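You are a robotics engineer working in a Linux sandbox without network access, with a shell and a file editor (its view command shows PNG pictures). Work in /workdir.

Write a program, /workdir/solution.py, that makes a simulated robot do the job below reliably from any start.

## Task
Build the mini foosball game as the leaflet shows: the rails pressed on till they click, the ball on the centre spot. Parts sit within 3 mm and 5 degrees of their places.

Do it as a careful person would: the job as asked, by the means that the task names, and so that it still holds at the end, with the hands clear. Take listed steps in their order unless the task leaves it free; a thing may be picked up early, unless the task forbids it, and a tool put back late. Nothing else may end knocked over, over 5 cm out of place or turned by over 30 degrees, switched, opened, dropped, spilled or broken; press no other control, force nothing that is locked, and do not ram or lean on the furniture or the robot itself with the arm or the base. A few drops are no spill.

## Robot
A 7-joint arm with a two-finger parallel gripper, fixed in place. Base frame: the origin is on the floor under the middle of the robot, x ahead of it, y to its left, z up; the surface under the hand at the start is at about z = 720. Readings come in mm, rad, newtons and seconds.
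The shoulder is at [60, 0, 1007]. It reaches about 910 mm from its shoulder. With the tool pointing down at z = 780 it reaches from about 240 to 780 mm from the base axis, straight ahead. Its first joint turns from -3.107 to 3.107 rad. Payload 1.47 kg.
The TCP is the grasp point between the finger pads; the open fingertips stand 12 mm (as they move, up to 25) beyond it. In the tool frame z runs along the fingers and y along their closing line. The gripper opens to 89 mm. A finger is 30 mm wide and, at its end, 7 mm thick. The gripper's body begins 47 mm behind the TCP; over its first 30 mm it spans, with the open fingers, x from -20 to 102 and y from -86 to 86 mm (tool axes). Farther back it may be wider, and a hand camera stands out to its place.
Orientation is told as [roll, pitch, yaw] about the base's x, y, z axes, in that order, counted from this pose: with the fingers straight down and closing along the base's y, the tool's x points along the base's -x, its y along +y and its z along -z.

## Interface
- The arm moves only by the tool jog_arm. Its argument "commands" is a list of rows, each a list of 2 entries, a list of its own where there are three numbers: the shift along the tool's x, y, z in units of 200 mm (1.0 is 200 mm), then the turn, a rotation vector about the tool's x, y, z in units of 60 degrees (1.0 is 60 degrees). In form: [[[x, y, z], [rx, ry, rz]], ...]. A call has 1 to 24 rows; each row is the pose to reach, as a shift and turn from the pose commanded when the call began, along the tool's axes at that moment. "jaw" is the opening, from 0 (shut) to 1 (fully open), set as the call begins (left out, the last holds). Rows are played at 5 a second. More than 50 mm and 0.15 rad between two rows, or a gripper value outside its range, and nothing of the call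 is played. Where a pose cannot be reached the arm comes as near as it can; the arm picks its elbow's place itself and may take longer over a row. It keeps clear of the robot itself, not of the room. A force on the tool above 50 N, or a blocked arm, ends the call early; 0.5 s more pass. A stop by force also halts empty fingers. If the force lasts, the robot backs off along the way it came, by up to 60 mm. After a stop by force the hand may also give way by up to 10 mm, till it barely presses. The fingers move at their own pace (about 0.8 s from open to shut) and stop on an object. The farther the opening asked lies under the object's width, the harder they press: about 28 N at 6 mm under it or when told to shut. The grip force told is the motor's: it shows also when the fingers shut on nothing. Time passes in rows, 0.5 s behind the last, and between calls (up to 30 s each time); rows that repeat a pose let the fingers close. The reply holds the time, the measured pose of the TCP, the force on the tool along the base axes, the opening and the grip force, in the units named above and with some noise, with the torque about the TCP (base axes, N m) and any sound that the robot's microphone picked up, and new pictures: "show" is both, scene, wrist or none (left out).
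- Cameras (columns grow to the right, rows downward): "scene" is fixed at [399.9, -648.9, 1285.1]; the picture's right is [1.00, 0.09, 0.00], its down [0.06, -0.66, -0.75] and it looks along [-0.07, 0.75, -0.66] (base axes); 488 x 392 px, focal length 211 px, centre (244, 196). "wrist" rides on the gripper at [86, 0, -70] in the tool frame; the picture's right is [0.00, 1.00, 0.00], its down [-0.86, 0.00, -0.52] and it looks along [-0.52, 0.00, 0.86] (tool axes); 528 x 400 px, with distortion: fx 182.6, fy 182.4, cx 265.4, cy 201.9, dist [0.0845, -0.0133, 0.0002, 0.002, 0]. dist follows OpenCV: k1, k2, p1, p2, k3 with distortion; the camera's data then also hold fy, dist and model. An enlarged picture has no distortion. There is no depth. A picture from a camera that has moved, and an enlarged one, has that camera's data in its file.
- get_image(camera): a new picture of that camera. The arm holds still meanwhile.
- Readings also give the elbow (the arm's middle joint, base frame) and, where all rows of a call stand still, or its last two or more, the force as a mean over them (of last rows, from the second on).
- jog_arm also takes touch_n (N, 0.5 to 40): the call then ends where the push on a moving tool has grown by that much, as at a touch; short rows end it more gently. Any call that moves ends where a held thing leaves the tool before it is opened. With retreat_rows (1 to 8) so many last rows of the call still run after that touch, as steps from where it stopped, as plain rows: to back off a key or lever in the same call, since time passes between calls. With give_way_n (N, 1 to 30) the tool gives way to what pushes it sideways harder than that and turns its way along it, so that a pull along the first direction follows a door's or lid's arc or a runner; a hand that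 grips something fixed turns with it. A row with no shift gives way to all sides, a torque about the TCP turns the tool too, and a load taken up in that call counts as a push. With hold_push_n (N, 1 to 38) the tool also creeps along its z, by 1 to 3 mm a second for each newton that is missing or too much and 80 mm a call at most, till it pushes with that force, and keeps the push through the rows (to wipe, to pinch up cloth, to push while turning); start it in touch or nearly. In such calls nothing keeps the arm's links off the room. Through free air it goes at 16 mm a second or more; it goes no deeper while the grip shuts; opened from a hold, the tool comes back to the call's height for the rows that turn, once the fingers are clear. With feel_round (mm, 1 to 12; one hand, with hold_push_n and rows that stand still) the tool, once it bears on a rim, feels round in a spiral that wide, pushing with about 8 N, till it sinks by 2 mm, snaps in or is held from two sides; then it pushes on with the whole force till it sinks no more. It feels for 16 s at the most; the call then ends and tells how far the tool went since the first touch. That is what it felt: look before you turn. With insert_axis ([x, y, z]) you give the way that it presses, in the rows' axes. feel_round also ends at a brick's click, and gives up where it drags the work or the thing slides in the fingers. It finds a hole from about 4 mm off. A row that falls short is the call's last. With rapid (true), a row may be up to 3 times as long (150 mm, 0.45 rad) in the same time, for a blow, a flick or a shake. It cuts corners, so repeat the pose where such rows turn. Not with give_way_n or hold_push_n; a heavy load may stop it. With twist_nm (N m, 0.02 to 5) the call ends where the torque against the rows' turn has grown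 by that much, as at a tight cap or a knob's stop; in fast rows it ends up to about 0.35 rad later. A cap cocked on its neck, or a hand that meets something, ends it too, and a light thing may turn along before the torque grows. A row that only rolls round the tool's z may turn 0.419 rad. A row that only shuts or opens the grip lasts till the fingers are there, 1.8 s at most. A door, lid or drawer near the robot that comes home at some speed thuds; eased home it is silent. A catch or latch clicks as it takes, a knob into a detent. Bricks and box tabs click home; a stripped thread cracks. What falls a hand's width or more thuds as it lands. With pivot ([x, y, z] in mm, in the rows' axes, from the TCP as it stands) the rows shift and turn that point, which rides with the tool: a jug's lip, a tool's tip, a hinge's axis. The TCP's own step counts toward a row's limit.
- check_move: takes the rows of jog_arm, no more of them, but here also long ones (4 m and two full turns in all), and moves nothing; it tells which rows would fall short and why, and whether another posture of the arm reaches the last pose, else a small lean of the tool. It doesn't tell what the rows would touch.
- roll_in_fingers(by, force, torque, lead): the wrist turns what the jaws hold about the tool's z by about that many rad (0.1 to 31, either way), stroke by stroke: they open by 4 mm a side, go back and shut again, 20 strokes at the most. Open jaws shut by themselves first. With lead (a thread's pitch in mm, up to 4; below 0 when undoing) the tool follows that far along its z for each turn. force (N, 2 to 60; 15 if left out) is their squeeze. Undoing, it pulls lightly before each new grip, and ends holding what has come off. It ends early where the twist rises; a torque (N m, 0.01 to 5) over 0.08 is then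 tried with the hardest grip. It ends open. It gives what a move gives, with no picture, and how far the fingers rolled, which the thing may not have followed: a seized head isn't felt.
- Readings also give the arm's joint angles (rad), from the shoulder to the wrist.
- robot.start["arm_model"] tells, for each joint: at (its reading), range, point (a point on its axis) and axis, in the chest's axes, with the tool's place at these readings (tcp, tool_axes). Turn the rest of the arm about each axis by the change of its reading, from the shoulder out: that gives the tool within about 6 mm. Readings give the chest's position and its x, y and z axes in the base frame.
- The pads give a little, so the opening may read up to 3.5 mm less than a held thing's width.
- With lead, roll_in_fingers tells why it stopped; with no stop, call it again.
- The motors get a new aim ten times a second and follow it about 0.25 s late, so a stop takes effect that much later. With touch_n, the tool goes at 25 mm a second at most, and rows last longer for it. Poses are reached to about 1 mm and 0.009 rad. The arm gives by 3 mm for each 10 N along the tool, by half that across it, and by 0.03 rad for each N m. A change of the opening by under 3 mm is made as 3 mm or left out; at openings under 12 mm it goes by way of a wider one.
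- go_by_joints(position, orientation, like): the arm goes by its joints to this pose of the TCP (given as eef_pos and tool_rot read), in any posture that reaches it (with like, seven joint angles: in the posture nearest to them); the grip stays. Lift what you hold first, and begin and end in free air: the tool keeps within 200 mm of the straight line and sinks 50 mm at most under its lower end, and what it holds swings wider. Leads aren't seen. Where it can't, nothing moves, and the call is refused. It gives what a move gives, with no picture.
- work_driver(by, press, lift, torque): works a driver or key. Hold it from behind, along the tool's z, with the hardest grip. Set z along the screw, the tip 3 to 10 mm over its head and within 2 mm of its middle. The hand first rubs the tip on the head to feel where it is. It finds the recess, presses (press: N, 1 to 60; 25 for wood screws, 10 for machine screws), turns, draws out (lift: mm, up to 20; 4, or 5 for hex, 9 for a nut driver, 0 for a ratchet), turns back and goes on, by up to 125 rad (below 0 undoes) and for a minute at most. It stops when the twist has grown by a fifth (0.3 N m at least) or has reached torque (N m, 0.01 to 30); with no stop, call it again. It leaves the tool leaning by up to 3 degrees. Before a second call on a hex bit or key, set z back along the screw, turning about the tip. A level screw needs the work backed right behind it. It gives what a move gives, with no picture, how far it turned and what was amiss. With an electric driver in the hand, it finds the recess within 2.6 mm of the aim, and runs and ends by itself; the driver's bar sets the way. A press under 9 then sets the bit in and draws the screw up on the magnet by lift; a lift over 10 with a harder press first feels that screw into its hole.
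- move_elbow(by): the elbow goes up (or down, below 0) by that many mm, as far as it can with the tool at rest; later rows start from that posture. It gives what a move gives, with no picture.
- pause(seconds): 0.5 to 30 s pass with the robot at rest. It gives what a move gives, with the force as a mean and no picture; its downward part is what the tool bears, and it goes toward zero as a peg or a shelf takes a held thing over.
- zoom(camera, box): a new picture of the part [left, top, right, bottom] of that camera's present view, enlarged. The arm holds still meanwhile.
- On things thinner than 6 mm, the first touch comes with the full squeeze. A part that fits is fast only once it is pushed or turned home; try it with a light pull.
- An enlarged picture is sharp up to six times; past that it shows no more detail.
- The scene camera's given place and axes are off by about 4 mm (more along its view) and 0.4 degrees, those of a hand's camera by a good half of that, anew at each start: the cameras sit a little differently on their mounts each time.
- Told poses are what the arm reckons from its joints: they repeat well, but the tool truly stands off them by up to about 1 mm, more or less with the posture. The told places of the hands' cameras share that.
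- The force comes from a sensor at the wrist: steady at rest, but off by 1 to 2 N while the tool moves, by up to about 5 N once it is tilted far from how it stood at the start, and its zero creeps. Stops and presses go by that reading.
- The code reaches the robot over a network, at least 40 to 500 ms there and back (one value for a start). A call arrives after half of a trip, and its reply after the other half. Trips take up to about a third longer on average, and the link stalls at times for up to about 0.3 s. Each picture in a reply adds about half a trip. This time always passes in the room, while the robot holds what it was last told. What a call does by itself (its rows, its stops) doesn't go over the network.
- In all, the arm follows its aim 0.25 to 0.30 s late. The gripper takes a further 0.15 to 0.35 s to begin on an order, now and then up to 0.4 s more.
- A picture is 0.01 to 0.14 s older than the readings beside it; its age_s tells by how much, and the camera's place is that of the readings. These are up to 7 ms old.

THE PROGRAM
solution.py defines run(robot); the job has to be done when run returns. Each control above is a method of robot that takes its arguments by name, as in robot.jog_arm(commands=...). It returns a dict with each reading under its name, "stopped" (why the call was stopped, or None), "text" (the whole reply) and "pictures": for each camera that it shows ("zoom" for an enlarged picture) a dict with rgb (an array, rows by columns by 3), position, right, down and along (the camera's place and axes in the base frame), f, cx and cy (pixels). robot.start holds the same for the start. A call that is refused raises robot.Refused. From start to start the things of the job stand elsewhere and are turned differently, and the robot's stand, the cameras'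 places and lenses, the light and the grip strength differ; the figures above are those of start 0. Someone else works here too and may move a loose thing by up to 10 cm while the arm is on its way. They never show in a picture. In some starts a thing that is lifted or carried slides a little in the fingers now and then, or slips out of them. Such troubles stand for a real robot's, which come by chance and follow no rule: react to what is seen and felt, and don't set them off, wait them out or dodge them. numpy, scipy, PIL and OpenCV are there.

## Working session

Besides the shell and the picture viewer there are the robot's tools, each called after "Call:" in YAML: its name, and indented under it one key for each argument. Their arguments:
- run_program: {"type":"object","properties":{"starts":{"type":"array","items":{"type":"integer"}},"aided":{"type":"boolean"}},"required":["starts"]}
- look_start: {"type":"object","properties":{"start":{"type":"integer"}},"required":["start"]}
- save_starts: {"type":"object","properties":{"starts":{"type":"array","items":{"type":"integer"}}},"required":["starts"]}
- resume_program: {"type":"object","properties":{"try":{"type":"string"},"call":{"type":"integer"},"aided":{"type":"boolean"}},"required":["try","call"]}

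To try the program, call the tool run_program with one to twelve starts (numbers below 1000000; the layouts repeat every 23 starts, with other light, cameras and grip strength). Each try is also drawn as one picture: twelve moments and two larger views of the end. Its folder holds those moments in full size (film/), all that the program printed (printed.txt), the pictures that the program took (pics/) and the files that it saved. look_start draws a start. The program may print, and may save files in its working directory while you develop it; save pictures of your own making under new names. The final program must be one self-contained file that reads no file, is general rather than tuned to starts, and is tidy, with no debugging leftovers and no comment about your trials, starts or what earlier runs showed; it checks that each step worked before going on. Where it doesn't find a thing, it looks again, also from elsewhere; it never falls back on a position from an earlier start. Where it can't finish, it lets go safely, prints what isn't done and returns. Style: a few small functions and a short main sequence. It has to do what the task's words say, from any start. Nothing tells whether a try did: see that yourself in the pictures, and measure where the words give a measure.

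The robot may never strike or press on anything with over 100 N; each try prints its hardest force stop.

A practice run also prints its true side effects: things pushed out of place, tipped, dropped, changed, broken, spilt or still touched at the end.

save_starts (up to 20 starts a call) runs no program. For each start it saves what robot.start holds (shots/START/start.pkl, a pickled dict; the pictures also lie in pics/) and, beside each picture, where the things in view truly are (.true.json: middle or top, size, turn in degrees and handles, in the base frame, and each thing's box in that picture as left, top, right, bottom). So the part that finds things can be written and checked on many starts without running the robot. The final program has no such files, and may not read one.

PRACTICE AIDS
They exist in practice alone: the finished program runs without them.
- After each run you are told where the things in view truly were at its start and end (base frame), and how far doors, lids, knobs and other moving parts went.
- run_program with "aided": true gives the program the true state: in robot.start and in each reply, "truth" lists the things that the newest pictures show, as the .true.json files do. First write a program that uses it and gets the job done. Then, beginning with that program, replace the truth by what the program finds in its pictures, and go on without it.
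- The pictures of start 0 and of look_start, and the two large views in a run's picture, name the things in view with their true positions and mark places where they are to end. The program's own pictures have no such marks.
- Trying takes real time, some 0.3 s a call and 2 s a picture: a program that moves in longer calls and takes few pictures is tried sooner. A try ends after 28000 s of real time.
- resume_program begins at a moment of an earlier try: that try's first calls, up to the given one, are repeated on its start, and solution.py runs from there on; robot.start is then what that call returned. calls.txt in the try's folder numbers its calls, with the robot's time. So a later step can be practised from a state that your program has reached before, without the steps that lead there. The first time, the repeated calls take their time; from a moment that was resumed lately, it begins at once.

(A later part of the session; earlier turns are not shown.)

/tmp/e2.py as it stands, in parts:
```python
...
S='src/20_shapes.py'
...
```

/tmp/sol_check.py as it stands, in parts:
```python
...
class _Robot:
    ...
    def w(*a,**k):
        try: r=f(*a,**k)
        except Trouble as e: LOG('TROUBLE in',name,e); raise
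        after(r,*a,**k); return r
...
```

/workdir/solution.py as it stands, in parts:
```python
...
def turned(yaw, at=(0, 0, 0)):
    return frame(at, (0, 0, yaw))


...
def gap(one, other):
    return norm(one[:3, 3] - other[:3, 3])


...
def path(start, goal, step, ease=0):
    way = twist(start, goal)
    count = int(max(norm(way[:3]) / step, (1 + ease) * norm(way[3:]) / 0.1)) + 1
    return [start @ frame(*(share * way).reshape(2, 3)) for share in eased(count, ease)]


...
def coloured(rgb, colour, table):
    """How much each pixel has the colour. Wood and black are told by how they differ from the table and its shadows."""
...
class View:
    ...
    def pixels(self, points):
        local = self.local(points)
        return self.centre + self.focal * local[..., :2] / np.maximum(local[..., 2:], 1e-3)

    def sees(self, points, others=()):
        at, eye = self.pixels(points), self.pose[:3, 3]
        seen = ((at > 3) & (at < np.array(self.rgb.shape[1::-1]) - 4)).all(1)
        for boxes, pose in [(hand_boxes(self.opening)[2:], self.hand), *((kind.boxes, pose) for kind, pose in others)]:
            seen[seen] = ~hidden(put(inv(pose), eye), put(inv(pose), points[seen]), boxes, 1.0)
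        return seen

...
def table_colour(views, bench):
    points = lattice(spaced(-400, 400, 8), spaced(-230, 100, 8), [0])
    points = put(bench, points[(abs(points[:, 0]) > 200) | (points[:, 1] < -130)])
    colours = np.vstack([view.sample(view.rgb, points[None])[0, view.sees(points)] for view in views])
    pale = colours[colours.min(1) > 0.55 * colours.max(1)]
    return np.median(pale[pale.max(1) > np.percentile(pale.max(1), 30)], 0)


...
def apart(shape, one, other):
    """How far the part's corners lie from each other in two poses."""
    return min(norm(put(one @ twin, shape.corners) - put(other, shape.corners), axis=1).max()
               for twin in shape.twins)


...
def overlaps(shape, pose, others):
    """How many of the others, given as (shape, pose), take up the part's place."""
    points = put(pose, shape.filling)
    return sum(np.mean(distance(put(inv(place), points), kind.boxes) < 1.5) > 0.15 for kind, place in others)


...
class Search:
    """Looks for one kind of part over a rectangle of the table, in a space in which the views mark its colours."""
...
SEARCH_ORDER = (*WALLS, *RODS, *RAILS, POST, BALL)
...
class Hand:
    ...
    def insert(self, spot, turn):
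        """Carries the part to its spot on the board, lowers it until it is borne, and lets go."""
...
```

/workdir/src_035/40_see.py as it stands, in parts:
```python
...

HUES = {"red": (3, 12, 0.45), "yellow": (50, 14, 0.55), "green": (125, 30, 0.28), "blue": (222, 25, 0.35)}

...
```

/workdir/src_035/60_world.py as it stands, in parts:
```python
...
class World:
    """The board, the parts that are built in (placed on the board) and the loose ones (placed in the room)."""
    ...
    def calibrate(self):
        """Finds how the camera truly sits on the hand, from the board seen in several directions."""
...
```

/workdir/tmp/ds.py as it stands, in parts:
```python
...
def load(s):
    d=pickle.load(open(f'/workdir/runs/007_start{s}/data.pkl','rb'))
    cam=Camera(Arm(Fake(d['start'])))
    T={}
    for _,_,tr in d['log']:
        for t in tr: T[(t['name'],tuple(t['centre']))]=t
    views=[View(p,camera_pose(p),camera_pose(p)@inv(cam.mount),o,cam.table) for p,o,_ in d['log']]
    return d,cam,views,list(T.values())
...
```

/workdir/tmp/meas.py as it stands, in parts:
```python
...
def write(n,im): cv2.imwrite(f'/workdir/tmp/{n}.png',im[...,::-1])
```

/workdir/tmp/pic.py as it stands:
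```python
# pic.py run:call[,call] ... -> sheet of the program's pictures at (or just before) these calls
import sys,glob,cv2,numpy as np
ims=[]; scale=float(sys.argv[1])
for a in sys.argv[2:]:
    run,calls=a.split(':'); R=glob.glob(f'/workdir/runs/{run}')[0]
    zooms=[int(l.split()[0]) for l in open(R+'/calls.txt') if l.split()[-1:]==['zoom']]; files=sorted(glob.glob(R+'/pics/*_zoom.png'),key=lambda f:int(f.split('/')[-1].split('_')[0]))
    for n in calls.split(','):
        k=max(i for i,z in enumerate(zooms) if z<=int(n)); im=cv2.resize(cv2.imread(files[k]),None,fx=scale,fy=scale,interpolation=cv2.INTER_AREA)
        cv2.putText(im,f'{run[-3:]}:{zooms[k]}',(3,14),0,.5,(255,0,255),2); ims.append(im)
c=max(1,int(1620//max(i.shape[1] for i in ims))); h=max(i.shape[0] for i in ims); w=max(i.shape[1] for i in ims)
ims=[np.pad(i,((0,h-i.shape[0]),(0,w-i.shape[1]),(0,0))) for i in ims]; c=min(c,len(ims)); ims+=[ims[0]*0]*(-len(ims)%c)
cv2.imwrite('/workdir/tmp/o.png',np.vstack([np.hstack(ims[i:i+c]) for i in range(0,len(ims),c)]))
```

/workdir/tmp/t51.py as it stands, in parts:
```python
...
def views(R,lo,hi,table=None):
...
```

```bash
cd /workdir; cat > tmp/t52.py <<'E'
import sys,glob,json,cv2,pickle,numpy as np
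sys.path.insert(0,'/workdir/tmp'); sys.path.insert(0,'/workdir')
import solution as S
from t51 import views
def layout(s):
    T={}
    for c in ('scene','wrist'):
        for t in json.load(open(f'shots/{s%23}/pics/000_{c}.true.json'))['things']: T[(t['name'],tuple(t['centre']))]=t
    B=[t for t in T.values() if t['name']=='game board'][0]; b=[t['centre'] for t in T.values() if t['name']=='small ball']
    board=S.turned(np.radians(B['yaw']),(*B['centre'][:2],744)); ch=pickle.load(open(f'shots/{s%23}/start.pkl','rb'))['chest position']
    away=board[:3,1]@(board[:3,3]-ch)
    return board,board@S.turned(np.pi*(away<0),(0,0,-24)),(b[0] if b else None),list(T.values())
def survey(R):
    V=[]
    for v in views(R,0,26):
        if v.focal>330 and len(V)>8: break
        V.append(v)
    return V[:-14][-5:],V[-14:]
RUNS=[R for R in sorted(glob.glob('runs/0[23]*_start*')) if R[5:8]>='023']
if __name__=='__main__':
  rows=[]
  for R in RUNS:
    s=int(R.split('start')[1]); board,bench,b,_=layout(s)
    try: C,V=survey(R); tab=S.table_colour(C,bench)
    except Exception as e: print(R,'skip',e); continue
    px=[]
    for v in V if b else ():
        P=np.array([b])
        if v.sees(P)[0]:
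            x,y=np.rint(v.pixels(P)[0]).astype(int); px.append(v.rgb[y-3:y+4,x-3:x+4].reshape(-1,3))
    if not px: rows.append((0,R,tab.round(),'no truth')); continue
    px=np.vstack(px)[None]; h=cv2.cvtColor(px,cv2.COLOR_RGB2HSV)[0]
    rows.append((round(float(np.median(h[:,0])),1),R[5:],tab.round(),np.median(px[0],0).round(),np.percentile(h[:,0],[10,90]).round(),round(float(np.median(h[:,1])),2),round(float(S.coloured(px,'yellow',tab).mean()),2)))
  rows.sort(key=lambda r:r[0]); ok=[r for r in rows if r[0]]
  print(len(rows),len(ok))
  for r in ok[:8]+ok[-16:]: print(*r)
  print('lowest share'); [print(*r) for r in sorted(ok,key=lambda r:r[-1])[:14]]
  t=np.array([r[2] for r in rows]); print('R/G',np.percentile(t[:,0]/t[:,1],[0,5,50,95,100]).round(2),'B/G',np.percentile(t[:,2]/t[:,1],[0,5,50,95,100]).round(2),'G',np.percentile(t[:,1],[0,5,50,95,100]))
E
time python3 tmp/t52.py
```

```text
131 108
44.0 026_start120 [164. 133. 102.] [225. 173.  29.] [41. 45.] 0.87 0.99
46.9 032_start307 [144. 127.  93.] [231. 189.  31.] [41. 51.] 0.87 0.95
47.4 034_start169 [154. 136. 114.] [233. 193.  39.] [44. 49.] 0.83 1.0
47.5 027_start131 [165. 137. 105.] [249. 207.  44.] [46. 48.] 0.82 1.0
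47.7 030_start203 [140. 126. 103.] [188. 155.  30.] [43. 52.] 0.84 0.95
47.7 031_start219 [167. 151. 127.] [222. 185.  36.] [44. 54.] 0.84 1.0
47.8 024_start106 [145. 130. 109.] [229. 190.  35.] [43. 50.] 0.85 1.0
48.5 032_start308 [132. 117.  88.] [228. 190.  31.] [45. 50.] 0.86 1.0
55.0 033_start161 [170. 160. 133.] [243. 228.  67.] [53. 56.] 0.72 1.0
55.0 034_start161 [170. 159. 133.] [242. 226.  66.] [53. 56.] 0.73 1.0
55.1 032_start304 [164. 159. 137.] [217. 204.  48.] [50. 57.] 0.78 0.97
55.6 026_start122 [181. 163. 137.] [255. 241.  61.] [50. 60.] 0.76 1.0
55.9 029_start145 [153. 147. 121.] [228. 215.  48.] [53. 57.] 0.79 1.0
57.2 025_start111 [187. 168. 128.] [255. 245.  59.] [52. 59.] 0.77 1.0
57.2 027_start129 [181. 170. 141.] [241. 233.  80.] [51. 60.] 0.67 0.95
57.2 033_start165 [203. 182. 143.] [255. 246.  78.] [49. 60.] 0.69 0.84
57.7 023_start24 [157. 147. 130.] [255. 248.  71.] [52. 60.] 0.72 0.9
58.5 036_start331 [186. 170. 141.] [254. 249. 108.] [52. 60.] 0.57 0.55
58.7 032_start303 [217. 198. 160.] [255. 252.  96.] [51. 60.] 0.62 0.79
59.1 028_start153 [187. 168. 141.] [254. 251.  59.] [48. 60.] 0.77 1.0
59.2 033_start163 [197. 190. 157.] [254. 252.  66.] [53. 60.] 0.74 0.95
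59.8 031_start216 [188. 178. 156.] [254. 254.  78.] [57. 60.] 0.69 0.97
60.4 024_start103 [106. 113. 105.] [191. 193.  48.] [58. 63.] 0.75 0.93
70.0 036_start324 [151. 168. 156.] [208. 235.  66.] [64. 73.] 0.72 0.12
lowest share
70.0 036_start324 [151. 168. 156.] [208. 235.  66.] [64. 73.] 0.72 0.12
58.5 036_start331 [186. 170. 141.] [254. 249. 108.] [52. 60.] 0.57 0.55
58.7 032_start303 [217. 198. 160.] [255. 252.  96.] [51. 60.] 0.62 0.79
52.5 036_start333 [191. 176. 145.] [235. 215.  81.] [45. 55.] 0.65 0.84
57.2 033_start165 [203. 182. 143.] [255. 246.  78.] [49. 60.] 0.69 0.84
53.7 028_start140 [153. 144. 126.] [226. 209.  53.] [49. 56.] 0.78 0.85
54.0 032_start306 [193. 176. 145.] [251. 232.  64.] [47. 59.] 0.74 0.87
51.7 023_start31 [187. 171. 137.] [240. 215.  66.] [32. 55.] 0.72 0.88
54.7 036_start330 [138. 131. 112.] [216. 204.  62.] [48. 57.] 0.72 0.88
53.3 024_start108 [154. 148. 130.] [244. 224.  66.] [51. 58.] 0.73 0.89
57.7 023_start24 [157. 147. 130.] [255. 248.  71.] [52. 60.] 0.72 0.9
50.8 036_start325 [200. 179. 148.] [245. 221.  81.] [48. 53.] 0.67 0.91
53.5 035_start320 [169. 154. 134.] [250. 231.  74.] [50. 60.] 0.7 0.91
51.4 036_start327 [164. 144. 114.] [229. 202.  48.] [48. 52.] 0.8 0.93
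R/G [0.9  1.04 1.09 1.15 1.23] B/G [0.73 0.76 0.82 0.88 0.93] G [ 93.  124.  157.  180.5 221. ]
real	0m45.521s
user	0m35.749s
sys	0m1.957s
```

```bash
cd /workdir; cat > tmp/t53.py <<'E'
# whole survey under synthetic casts: weakest true rating and best false rating for each shape
import os; os.environ['OMP_NUM_THREADS']=os.environ['OPENBLAS_NUM_THREADS']='1'
import sys,copy,cv2,numpy as np
cv2.setNumThreads(1)
sys.path.insert(0,'/workdir/tmp'); sys.path.insert(0,'/workdir')
import solution as S
from t52 import layout,survey
CASTS={'none':(1,1,1),'cold':(.78,1,1.2),'warm':(1.2,1,.82),'green':(.88,1.03,.88),'pink':(1.08,.95,1.1),'bright':(1.3,1.3,1.3),'dark':(.55,.55,.55)}
def cast(V,g):
    out=[]
    for v in V:
        v=copy.copy(v); v.rgb=np.clip(v.rgb*np.float32(g),0,255); out.append(v)
    return out
def whole(V,board,bench,ref=None):
    loose=[]; txt=[]
    for shape in S.SEARCH_ORDER:
        n=sum(k is shape for k,_ in S.STEPS); others=[(S.BOARD,board),*(loose if ref is None else [e for e in ref if S.SEARCH_ORDER.index(e[0])<S.SEARCH_ORDER.index(shape)])]
        rated=S.Search(shape,V,bench,(-760,-400),(760,300),others,4.0).rated(2+2*n)
        if ref is None:
            found=[]
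            for r,p in rated:
                if r>shape.least and not S.overlaps(shape,p,found): found.append((shape,p))
            loose+=found[:n]
        true=[p for k,p in (ref or loose) if k is shape]
        good=[max([r for r,p in rated if S.apart(shape,p,t)<18],default=0) for t in true]
        bad=max([r for r,p in rated if all(S.gap(p,t)>25 for t in true)],default=0); g=min(good,default=0)
        flag='!!' if g<shape.least or len(true)<n else '?' if bad>g else ''
        txt.append(f"{''.join(w[:2] for w in shape.name.split()[:2])}:{g:.2f}/{bad:.2f}{flag}")
    return loose,' '.join(txt)
if __name__=='__main__':
  for R in sys.argv[2:]:
    R='runs/'+R; board,bench,b,_=layout(int(R.split('start')[1])); C,V=survey(R); ref=None
    for name in ['none',*sys.argv[1].split(',')]:
        c,v=cast(C,CASTS[name]),cast(V,CASTS[name]); tab=S.table_colour(c,bench)
        for x in v: x.table=tab
        loose,txt=whole(v,board,bench,ref); ref=ref or loose
        print(R[-3:],f'{name:6}',txt,flush=True)
E
grep -n "least=" src/20_shapes.py | cut -c1-160; (time python3 tmp/t53.py cold,warm,green,pink,bright,dark 036_start325 036_start329 > tmp/a0.txt 2>&1 &  python3 tmp/t53.py cold,warm,green,pink,bright,dark 036_start333 035_start320 > tmp/a1.txt 2>&1; wait); cat tmp/a0.txt tmp/a1.txt
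```

```text
66:    def __init__(self, name, solids, edges=None, turns=1, alike=(), middle=0, rests=((0, 0),), least=0.15,
156:                 least=0.16, holds=[Hold((0, 0, 52), 24)], entry=16, spares=spares,
173:                 middle=30, rests=[(4, 0)], least=0.12, tight=True,
195:                   rests=[(49, 0), (38, 0), *product((47, 55), (-0.3, -0.15, 0.15, 0.3))], least=0.2,
208:                 alike=[(k * PI / 4, 0, 0) for k in range(1, 8)], middle=8, least=0.25,
Still running in the background as job /tmp/bash_jobs.1000/230acd35367b (pid 17094).
```

```bash
cd /workdir; cat tmp/a0.txt tmp/a1.txt; cat /tmp/bash_jobs.1000/230acd35367b/rc 2>/dev/null; pgrep -fa t53
```

```text
325 none   siwa:0.14/0.04 rego:0.23/0.04 blgo:0.20/0.04 re3-:0.31/0.20 bl3-:0.31/0.21 re2-:0.29/0.13 bl2-:0.32/0.06 lora:0.00/0.16!! shra:0.00/0.22!! copo:0.21/0.10 ba:0.23/0.02
325 cold   siwa:0.15/0.00 rego:0.21/0.03 blgo:0.22/0.06 re3-:0.28/0.20 bl3-:0.33/0.24 re2-:0.26/0.12 bl2-:0.35/0.06 lora:0.00/0.15!! shra:0.00/0.22!! copo:0.20/0.08 ba:0.00/0.09!!
325 warm   siwa:0.14/0.03 rego:0.23/0.05 blgo:0.14/0.04!! re3-:0.32/0.19 bl3-:0.17/0.11!! re2-:0.30/0.13 bl2-:0.18/-0.00!! lora:0.00/0.13!! shra:0.00/0.19!! copo:0.23/0.07 ba:0.35/0.10
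325 green  siwa:0.17/0.04 rego:0.21/0.03 blgo:0.19/0.05 re3-:0.30/0.17 bl3-:0.30/0.20 re2-:0.29/0.11 bl2-:0.31/0.07 lora:0.00/0.16!! shra:0.00/0.22!! copo:0.24/0.10 ba:0.00/0.17!!
325 pink   siwa:0.13/0.00 rego:0.21/0.03 blgo:0.20/0.03 re3-:0.30/0.17 bl3-:0.30/0.21 re2-:0.29/0.07 bl2-:0.32/0.07 lora:0.00/0.16!! shra:0.00/0.23!! copo:0.21/0.09 ba:0.17/0.00
325 bright siwa:0.12/0.05 rego:0.21/0.04 blgo:0.19/0.05 re3-:0.30/0.19 bl3-:0.27/0.21 re2-:0.28/0.13 bl2-:0.31/0.09 lora:0.00/0.20!! shra:0.00/0.23!! copo:0.21/0.10 ba:0.09/0.03!!
325 dark   siwa:0.14/0.03 rego:0.21/0.03 blgo:0.16/0.03 re3-:0.28/0.16 bl3-:0.28/0.19 re2-:0.19/0.10!! bl2-:0.29/0.06 lora:0.00/0.15!! shra:0.00/0.23!! copo:0.19/0.08 ba:0.22/-0.01
329 none   siwa:0.13/0.11!! rego:0.27/0.03 blgo:0.22/0.05 re3-:0.00/0.20!! bl3-:0.21/0.07 re2-:0.00/0.18!! bl2-:0.21/0.09 lora:0.00/0.16!! shra:0.27/0.21!! copo:0.20/0.15!! ba:0.40/0.06
329 cold   siwa:0.12/0.11!! rego:0.21/0.03 blgo:0.22/0.04 re3-:0.00/0.16!! bl3-:0.26/0.11 re2-:0.00/0.17!! bl2-:0.25/0.08 lora:0.00/0.16!! shra:0.27/0.21!! copo:0.20/0.22!! ba:0.00/0.13!!
329 warm   siwa:0.11/0.10!! rego:0.27/0.03 blgo:0.12/0.01!! re3-:0.00/0.19!! bl3-:0.10/0.06!! re2-:0.00/0.17!! bl2-:0.13/0.06!! lora:0.00/0.10!! shra:0.17/0.15!! copo:0.17/0.11!! ba:0.42/0.05
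329 green  siwa:0.13/0.11!! rego:0.20/0.02 blgo:0.21/0.02 re3-:0.00/0.14!! bl3-:0.19/0.06!! re2-:0.00/0.14!! bl2-:0.21/0.07 lora:0.00/0.16!! shra:0.27/0.21!! copo:0.17/0.15!! ba:0.00/0.18!!
329 pink   siwa:0.13/0.11!! rego:0.27/0.04 blgo:0.22/0.05 re3-:0.00/0.22!! bl3-:0.21/0.07 re2-:0.00/0.24!! bl2-:0.21/0.09 lora:0.00/0.17!! shra:0.27/0.20!! copo:0.21/0.17!! ba:0.38/0.00
329 bright siwa:0.10/0.10!! rego:0.25/0.03 blgo:0.22/0.03 re3-:0.00/0.20!! bl3-:0.23/0.07 re2-:0.00/0.21!! bl2-:0.22/0.08 lora:0.00/0.17!! shra:0.28/0.22!! copo:0.18/0.16!! ba:0.34/0.08
329 dark   siwa:0.11/0.09!! rego:0.24/0.03 blgo:0.17/0.01 re3-:0.00/0.17!! bl3-:0.17/0.06!! re2-:0.00/0.16!! bl2-:0.16/0.08!! lora:0.00/0.15!! shra:0.25/0.17!! copo:0.15/0.16!! ba:0.36/0.06
333 none   siwa:0.14/0.05 rego:0.00/0.08!! blgo:0.24/0.05 re3-:0.00/0.13!! bl3-:0.00/0.10!! re2-:0.00/0.12!! bl2-:0.00/0.19!! lora:0.00/0.25!! shra:0.00/0.25!! copo:0.19/0.07 ba:0.21/0.01
333 cold   siwa:0.14/0.05 rego:0.00/0.05!! blgo:0.26/0.05 re3-:0.00/0.07!! bl3-:0.00/0.14!! re2-:0.00/0.08!! bl2-:0.00/0.24!! lora:0.00/0.25!! shra:0.00/0.24!! copo:0.16/0.09!! ba:0.00/0.05!!
333 warm   siwa:0.18/0.06 rego:0.00/0.08!! blgo:0.11/0.02!! re3-:0.00/0.12!! bl3-:0.00/0.06!! re2-:0.00/0.13!! bl2-:0.00/0.13!! lora:0.00/0.19!! shra:0.00/0.19!! copo:0.17/0.07 ba:0.22/0.01
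333 green  siwa:0.15/0.06 rego:0.00/0.07!! blgo:0.23/0.02 re3-:0.00/0.09!! bl3-:0.00/0.10!! re2-:0.00/0.11!! bl2-:0.00/0.19!! lora:0.00/0.25!! shra:0.00/0.25!! copo:0.15/0.06!! ba:0.00/0.14!!
333 pink   siwa:0.13/0.02 rego:0.00/0.09!! blgo:0.24/0.01 re3-:0.00/0.14!! bl3-:0.00/0.10!! re2-:0.00/0.11!! bl2-:0.00/0.19!! lora:0.00/0.24!! shra:0.00/0.24!! copo:0.17/0.08 ba:0.13/0.00!!
333 bright siwa:0.13/0.05 rego:0.00/0.06!! blgo:0.23/0.03 re3-:0.00/0.12!! bl3-:0.00/0.10!! re2-:0.00/0.12!! bl2-:0.00/0.19!! lora:0.00/0.25!! shra:0.00/0.26!! copo:0.19/0.08 ba:0.11/0.02!!
333 dark   siwa:0.12/0.04 rego:0.00/0.07!! blgo:0.20/0.01 re3-:0.00/0.12!! bl3-:0.00/0.08!! re2-:0.00/0.10!! bl2-:0.00/0.17!! lora:0.00/0.23!! shra:0.00/0.22!! copo:0.13/0.06!! ba:0.19/0.01
320 none   siwa:0.18/0.06 rego:0.24/0.05 blgo:0.23/0.06 re3-:0.25/0.13 bl3-:0.26/0.16 re2-:0.21/0.07 bl2-:0.28/0.06 lora:0.00/0.21!! shra:0.00/0.24!! copo:0.25/0.09 ba:0.38/0.03
320 cold   siwa:0.12/0.06 rego:0.08/0.03!! blgo:0.25/0.04 re3-:0.18/0.08!! bl3-:0.28/0.20 re2-:0.10/0.03!! bl2-:0.34/0.08 lora:0.00/0.16!! shra:0.00/0.20!! copo:0.21/0.12 ba:0.00/0.06!!
320 warm   siwa:0.10/0.05!! rego:0.23/0.06 blgo:0.14/0.04!! re3-:0.28/0.14 bl3-:0.15/0.12!! re2-:0.24/0.07 bl2-:0.18/0.08!! lora:0.00/0.21!! shra:0.00/0.25!! copo:0.22/0.11 ba:0.36/0.00
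320 green  siwa:0.19/0.06 rego:0.15/0.03 blgo:0.22/0.05 re3-:0.24/0.12 bl3-:0.20/0.14 re2-:0.20/0.07!! bl2-:0.23/0.09 lora:0.00/0.21!! shra:0.00/0.24!! copo:0.25/0.10 ba:0.00/0.06!!
320 pink   siwa:0.14/0.06 rego:0.20/0.03 blgo:0.23/0.06 re3-:0.22/0.10 bl3-:0.26/0.17 re2-:0.16/0.07!! bl2-:0.24/0.06 lora:0.00/0.21!! shra:0.00/0.24!! copo:0.24/0.08 ba:0.35/0.00
320 bright siwa:0.06/0.05!! rego:0.19/0.05 blgo:0.22/0.02 re3-:0.24/0.12 bl3-:0.19/0.12!! re2-:0.19/0.06!! bl2-:0.20/0.02!! lora:0.00/0.21!! shra:0.00/0.25!! copo:0.26/0.09 ba:0.24/0.01
320 dark   siwa:0.10/0.06!! rego:0.18/0.04 blgo:0.18/0.05 re3-:0.22/0.11 bl3-:0.22/0.14 re2-:0.17/0.06!! bl2-:0.22/0.05 lora:0.00/0.19!! shra:0.00/0.22!! copo:0.22/0.09 ba:0.32/0.02
0
```

```bash
cd /workdir; python3 - <<'E'
s=open('tmp/t53.py').read()
s=s.replace("if __name__=='__main__':","""def calibrated(R):
    import types
    board,bench,b,_=layout(int(R.split('start')[1])); C,V=survey(R); it=iter(C)
    w=S.World.__new__(S.World); w.board=board; w.view_of=lambda *a: next(it); w.camera=types.SimpleNamespace(mount=np.eye(4)); w.bench=lambda: bench
    w.calibrate()
    for v in C+V: v.pose=v.pose@w.camera.mount
    return w.board,bench,b,C,V
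if __name__=='__main__':""").replace("board,bench,b,_=layout(int(R.split('start')[1])); C,V=survey(R); ref=None","board,bench,b,C,V=calibrated(R); ref=None")
open('tmp/t53.py','w').write(s)
E
(timeout 560 python3 tmp/t53.py cold,warm,green,bright,dark 036_start325 036_start329 > tmp/a0.txt 2>&1 &  timeout 560 python3 tmp/t53.py cold,warm,green,bright,dark 036_start333 035_start320 > tmp/a1.txt 2>&1; wait); cat tmp/a0.txt tmp/a1.txt
```

```text
325 none   siwa:0.35/0.07 rego:0.52/0.07 blgo:0.46/0.05 re3-:0.57/0.27 bl3-:0.56/0.26 re2-:0.62/0.12 bl2-:0.61/0.15 lora:0.54/0.27 shra:0.63/0.24 copo:0.45/0.10 ba:0.69/0.01
325 cold   siwa:0.34/0.00 rego:0.47/0.08 blgo:0.50/0.06 re3-:0.52/0.22 bl3-:0.59/0.26 re2-:0.57/0.16 bl2-:0.61/0.16 lora:0.51/0.28 shra:0.58/0.23 copo:0.44/0.08 ba:0.00/0.10!!
325 warm   siwa:0.42/0.09 rego:0.52/0.08 blgo:0.28/0.05 re3-:0.58/0.28 bl3-:0.34/0.14 re2-:0.63/0.19 bl2-:0.40/0.13 lora:0.24/0.18!! shra:0.32/0.11 copo:0.42/0.05 ba:0.83/0.05
325 green  siwa:0.39/0.08 rego:0.46/0.02 blgo:0.45/0.05 re3-:0.57/0.26 bl3-:0.55/0.24 re2-:0.62/0.19 bl2-:0.60/0.14 lora:0.53/0.29 shra:0.63/0.23 copo:0.44/0.11 ba:0.00/0.22!!
325 bright siwa:0.33/0.10 rego:0.50/0.08 blgo:0.45/0.05 re3-:0.55/0.26 bl3-:0.52/0.25 re2-:0.60/0.17 bl2-:0.58/0.16 lora:0.53/0.28 shra:0.63/0.25 copo:0.46/0.11 ba:0.35/0.04
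325 dark   siwa:0.36/0.07 rego:0.48/0.07 blgo:0.35/0.04 re3-:0.53/0.24 bl3-:0.49/0.20 re2-:0.58/0.17 bl2-:0.53/0.12 lora:0.51/0.27 shra:0.60/0.22 copo:0.41/0.10 ba:0.67/-0.00
329 none   siwa:0.28/0.00 rego:0.43/0.07 blgo:0.33/0.04 re3-:0.45/0.20 bl3-:0.39/0.19 re2-:0.45/0.16 bl2-:0.47/0.09 lora:0.49/0.20 shra:0.54/0.20 copo:0.24/0.07 ba:0.70/0.05
329 cold   siwa:0.28/0.00 rego:0.36/0.06 blgo:0.35/0.05 re3-:0.38/0.17 bl3-:0.42/0.20 re2-:0.41/0.10 bl2-:0.47/0.11 lora:0.49/0.23 shra:0.56/0.13 copo:0.22/0.08 ba:0.00/0.11!!
333 none   siwa:0.27/0.06 rego:0.39/0.07 blgo:0.34/0.05 re3-:0.46/0.18 bl3-:0.43/0.18 re2-:0.44/0.09 bl2-:0.46/0.09 lora:0.47/0.21 shra:0.52/0.19 copo:0.29/0.06 ba:0.66/0.03
333 cold   siwa:0.28/0.06 rego:0.26/0.06 blgo:0.35/0.06 re3-:0.32/0.11 bl3-:0.45/0.22 re2-:0.31/0.07 bl2-:0.47/0.14 lora:0.45/0.23 shra:0.49/0.19 copo:0.27/0.08 ba:0.00/0.05!!
333 warm   siwa:0.31/0.00 rego:0.41/0.08 blgo:0.15/0.03 re3-:0.47/0.19 bl3-:0.30/0.13 re2-:0.45/0.09 bl2-:0.37/0.10 lora:0.33/0.17 shra:0.41/0.17 copo:0.27/0.06 ba:0.73/0.01
333 green  siwa:0.28/0.07 rego:0.30/0.07 blgo:0.33/0.05 re3-:0.46/0.18 bl3-:0.43/0.19 re2-:0.45/0.09 bl2-:0.46/0.09 lora:0.48/0.21 shra:0.51/0.19 copo:0.29/0.05 ba:0.00/0.10!!
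333 bright siwa:0.25/0.07 rego:0.32/0.08 blgo:0.32/0.06 re3-:0.45/0.17 bl3-:0.43/0.19 re2-:0.44/0.09 bl2-:0.46/0.12 lora:0.48/0.22 shra:0.52/0.18 copo:0.30/0.06 ba:0.35/0.01
333 dark   siwa:0.23/0.06 rego:0.36/0.07 blgo:0.29/0.05 re3-:0.42/0.13 bl3-:0.39/0.16 re2-:0.40/0.07 bl2-:0.43/0.08 lora:0.44/0.20 shra:0.49/0.18 copo:0.27/0.03 ba:0.62/0.02
320 none   siwa:0.31/0.07 rego:0.47/0.07 blgo:0.48/0.06 re3-:0.42/0.20 bl3-:0.49/0.23 re2-:0.45/0.13 bl2-:0.56/0.13 lora:0.46/0.19 shra:0.26/0.14 copo:0.36/0.09 ba:0.65/0.03
320 cold   siwa:0.20/0.06 rego:0.24/0.05 blgo:0.41/0.08 re3-:0.27/0.11 bl3-:0.46/0.23 re2-:0.25/0.10 bl2-:0.50/0.05 lora:0.32/0.18 shra:0.10/0.10!! copo:0.27/0.11 ba:0.00/0.05!!
```

```bash
cd /workdir; cat > tmp/t54.py <<'E'
import sys; sys.path.insert(0,'/workdir/tmp')
from t53 import *
VAR=eval(sys.argv[2])
for R in sys.argv[3:]:
    board,bench,b,C,V=calibrated('runs/'+R)
    for name in sys.argv[1].split(','):
        c,v=cast(C,CASTS[name]),cast(V,CASTS[name]); tab=S.table_colour(c,bench); txt=[]
        for x in v: x.table=tab
        for var in VAR:
            S.HUES['yellow']=var
            rated=S.Search(S.BALL,v,bench,(-760,-400),(760,300),[(S.BOARD,board)],4.0).rated(4)
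            at=np.array(b) if b else rated[0][1][:3,3]; d=[np.linalg.norm(p[:3,3]-at) for r,p in rated]
            g=max([r for (r,p),e in zip(rated,d) if e<8],default=0); bad=max([r for (r,p),e in zip(rated,d) if e>=8],default=0)
            txt.append(f"{g:.2f}/{bad:.2f}"+('!!' if g<max(.15,bad) else '  '))
        print(R[4:],f'{name:6}',*txt,'' if b else at.round(),flush=True)
E
V='[(60,26,.55),(62,28,.48),(64,26,.5)]'
(timeout 540 python3 tmp/t54.py none,cold,warm,green,bright "$V" 036_start324 036_start331 026_start120 > tmp/a0.txt 2>&1 &  timeout 540 python3 tmp/t54.py none,cold,warm,green,bright "$V" 036_start325 032_start303 036_start329 > tmp/a1.txt 2>&1; wait); cat tmp/a0.txt tmp/a1.txt
```

```text
start324 none   0.82/0.05   0.82/0.17   0.83/0.13   
start324 cold   0.10/0.01!! 0.33/0.04   0.33/0.02   
start324 warm   0.83/0.15   0.82/0.16   0.82/0.15   
start324 green  0.81/0.10   0.82/0.16   0.82/0.12   
start324 bright 0.62/0.05   0.79/0.20   0.77/0.14   
start331 none   0.37/0.05   0.46/0.09   0.43/0.02   
start331 cold   0.24/0.04   0.32/0.12   0.29/0.07   
start331 warm   0.50/0.13   0.62/0.37   0.59/-0.00   
start331 green  0.45/0.17   0.56/0.14   0.54/0.21   
start331 bright 0.16/0.03   0.26/0.08   0.24/0.02   
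start120 none   0.62/0.01   0.62/0.02   0.59/0.00   
start120 cold   0.59/0.08   0.60/0.07   0.60/0.03   
start120 warm   0.46/0.03   0.47/-0.01   0.19/-0.00   
start120 green  0.60/0.12   0.59/0.16   0.59/0.12   
start120 bright 0.63/0.03   0.62/0.00   0.59/0.00   
start325 none   0.69/0.27   0.79/0.04   0.79/0.25   
start325 cold   0.32/0.09   0.52/0.21   0.47/0.15   
start325 warm   0.81/0.01   0.82/0.33   0.84/0.35   
start325 green  0.77/0.23   0.79/0.28   0.79/0.14   
start325 bright 0.35/0.04   0.58/0.07   0.51/0.20   
start303 none   0.59/0.03   0.75/0.07   0.72/0.01   
start303 cold   0.32/0.04   0.52/0.16   0.47/0.12   
start303 warm   0.73/0.03   0.73/0.05   0.71/0.15   
start303 green  0.72/0.15   0.78/0.18   0.78/0.17   
start303 bright 0.22/0.03   0.35/0.09   0.31/0.03   
start329 none   0.69/0.07   0.69/0.16   0.70/0.13   
start329 cold   0.56/0.06   0.67/0.13   0.64/0.11   
start329 warm   0.68/0.00   0.68/0.09   0.67/0.02   
start329 green  0.69/0.18   0.67/0.18   0.68/0.19   
start329 bright 0.57/0.13   0.68/0.17   0.65/0.24   
```

```bash
cd /workdir; sed -i 's/"yellow": (50, 14, 0.55)/"yellow": (62, 28, 0.5)/' src/40_see.py; ./build.sh; diff solution.py runs/036_start324/solution.py; rm -rf src_037; cp -r src src_037
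L=$(ls runs | grep -E '^03[0-2]_|^03[56]_'); A=$(echo "$L" | awk 'NR%2'); B=$(echo "$L" | awk 'NR%2==0')
(timeout 400 python3 tmp/t54.py none '[(50,14,.55),(62,28,.5)]' $A > tmp/a0.txt 2>&1 & timeout 400 python3 tmp/t54.py none '[(50,14,.55),(62,28,.5)]' $B > tmp/a1.txt 2>&1; wait); cat tmp/a0.txt tmp/a1.txt | sed 's/start//; s/none *//' | sort -n | paste - -
```

```text
526c526
< HUES = {"red": (3, 12, 0.45), "yellow": (62, 28, 0.5), "green": (125, 30, 0.28), "blue": (222, 25, 0.35)}
---
> HUES = {"red": (3, 12, 0.45), "yellow": (50, 14, 0.55), "green": (125, 30, 0.28), "blue": (222, 25, 0.35)}
200 0.81/0.05   0.81/0.19   	201 0.78/0.08   0.77/0.22   
202 0.70/0.02   0.69/0.11   	203 0.78/0.02   0.77/0.07   
204 0.79/0.04   0.80/0.10   [-36. 619. 736.]	205 0.79/0.04   0.77/0.11   
206 0.81/0.08   0.81/0.08   [-90. 611. 736.]	207 0.77/0.03   0.78/0.10   
208 0.74/0.03   0.73/0.27   	209 0.68/0.05   0.70/0.13   
210 0.70/0.25   0.77/0.12   	211 0.80/0.01   0.83/0.06   
212 0.78/0.02   0.79/0.03   	213 0.83/0.00   0.82/0.07   [317. 552. 735.]
214 0.70/0.01   0.69/0.07   	215 0.73/0.13   0.73/0.04   
216 0.81/0.26   0.82/0.10   	217 0.78/0.01   0.77/0.09   
218 0.76/0.02   0.75/0.08   	219 0.70/0.04   0.71/0.09   
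220 0.74/0.02   0.73/0.09   [-57. 642. 735.]	221 0.78/0.00   0.77/0.03   
222 0.77/0.00   0.76/0.05   	234 0.84/0.05   0.83/0.06   
300 0.78/0.01   0.77/0.25   	301 0.78/0.01   0.78/0.09   
302 0.78/0.01   0.76/0.06   	303 0.59/0.02   0.72/0.07   
304 0.71/0.02   0.71/0.10   	305 0.78/0.06   0.77/0.14   [316. 552. 734.]
306 0.53/0.03   0.62/0.10   	307 0.75/0.05   0.75/0.08   
308 0.80/0.02   0.80/0.10   	309 0.82/0.02   0.83/0.06   
310 0.82/0.01   0.82/0.05   	311 0.76/0.04   0.75/0.05   
312 0.83/0.02   0.83/0.06   [-56. 641. 735.]	313 0.72/0.01   0.74/0.08   
314 0.79/0.37   0.76/0.33   	315 0.78/0.03   0.77/0.08   
316 0.79/0.27   0.79/0.14   	317 0.77/0.15   0.76/0.09   
318 0.71/0.01   0.69/0.05   	319 0.72/0.02   0.71/0.08   [-35. 619. 735.]
320 0.69/0.01   0.72/0.01   	321 0.76/0.25   0.76/0.12   [-90. 612. 735.]
322 0.77/0.04   0.76/0.12   	323 0.70/0.02   0.68/0.03   
324 0.00/0.04!! 0.83/0.13   	325 0.69/0.01   0.78/0.25   
326 0.83/0.07   0.82/0.17   	327 0.70/0.02   0.69/0.04   
328 0.75/0.02   0.76/0.12   [317. 552. 735.]	329 0.70/0.05   0.69/0.15   
330 0.75/0.04   0.78/0.11   	331 0.37/0.02   0.43/0.09   
332 0.81/0.01   0.79/0.03   	333 0.66/0.01   0.72/0.06   
334 0.81/0.06   0.79/0.12   	
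```

```bash
cd /workdir; python3 - <<'E'
import json,glob
for R in ('035_start320',):
    z=[int(l.split()[0]) for l in open(f'runs/{R}/calls.txt') if l.split()[-1:]==['zoom']]
    print(len(z)); print(','.join(map(str,z[20::4])),file=open('tmp/c0.txt','w'))
E
python3 tmp/pic.py 0.33 035_start320:$(cat tmp/c0.txt); cp tmp/o.png tmp/a.png
```

```text
309
```

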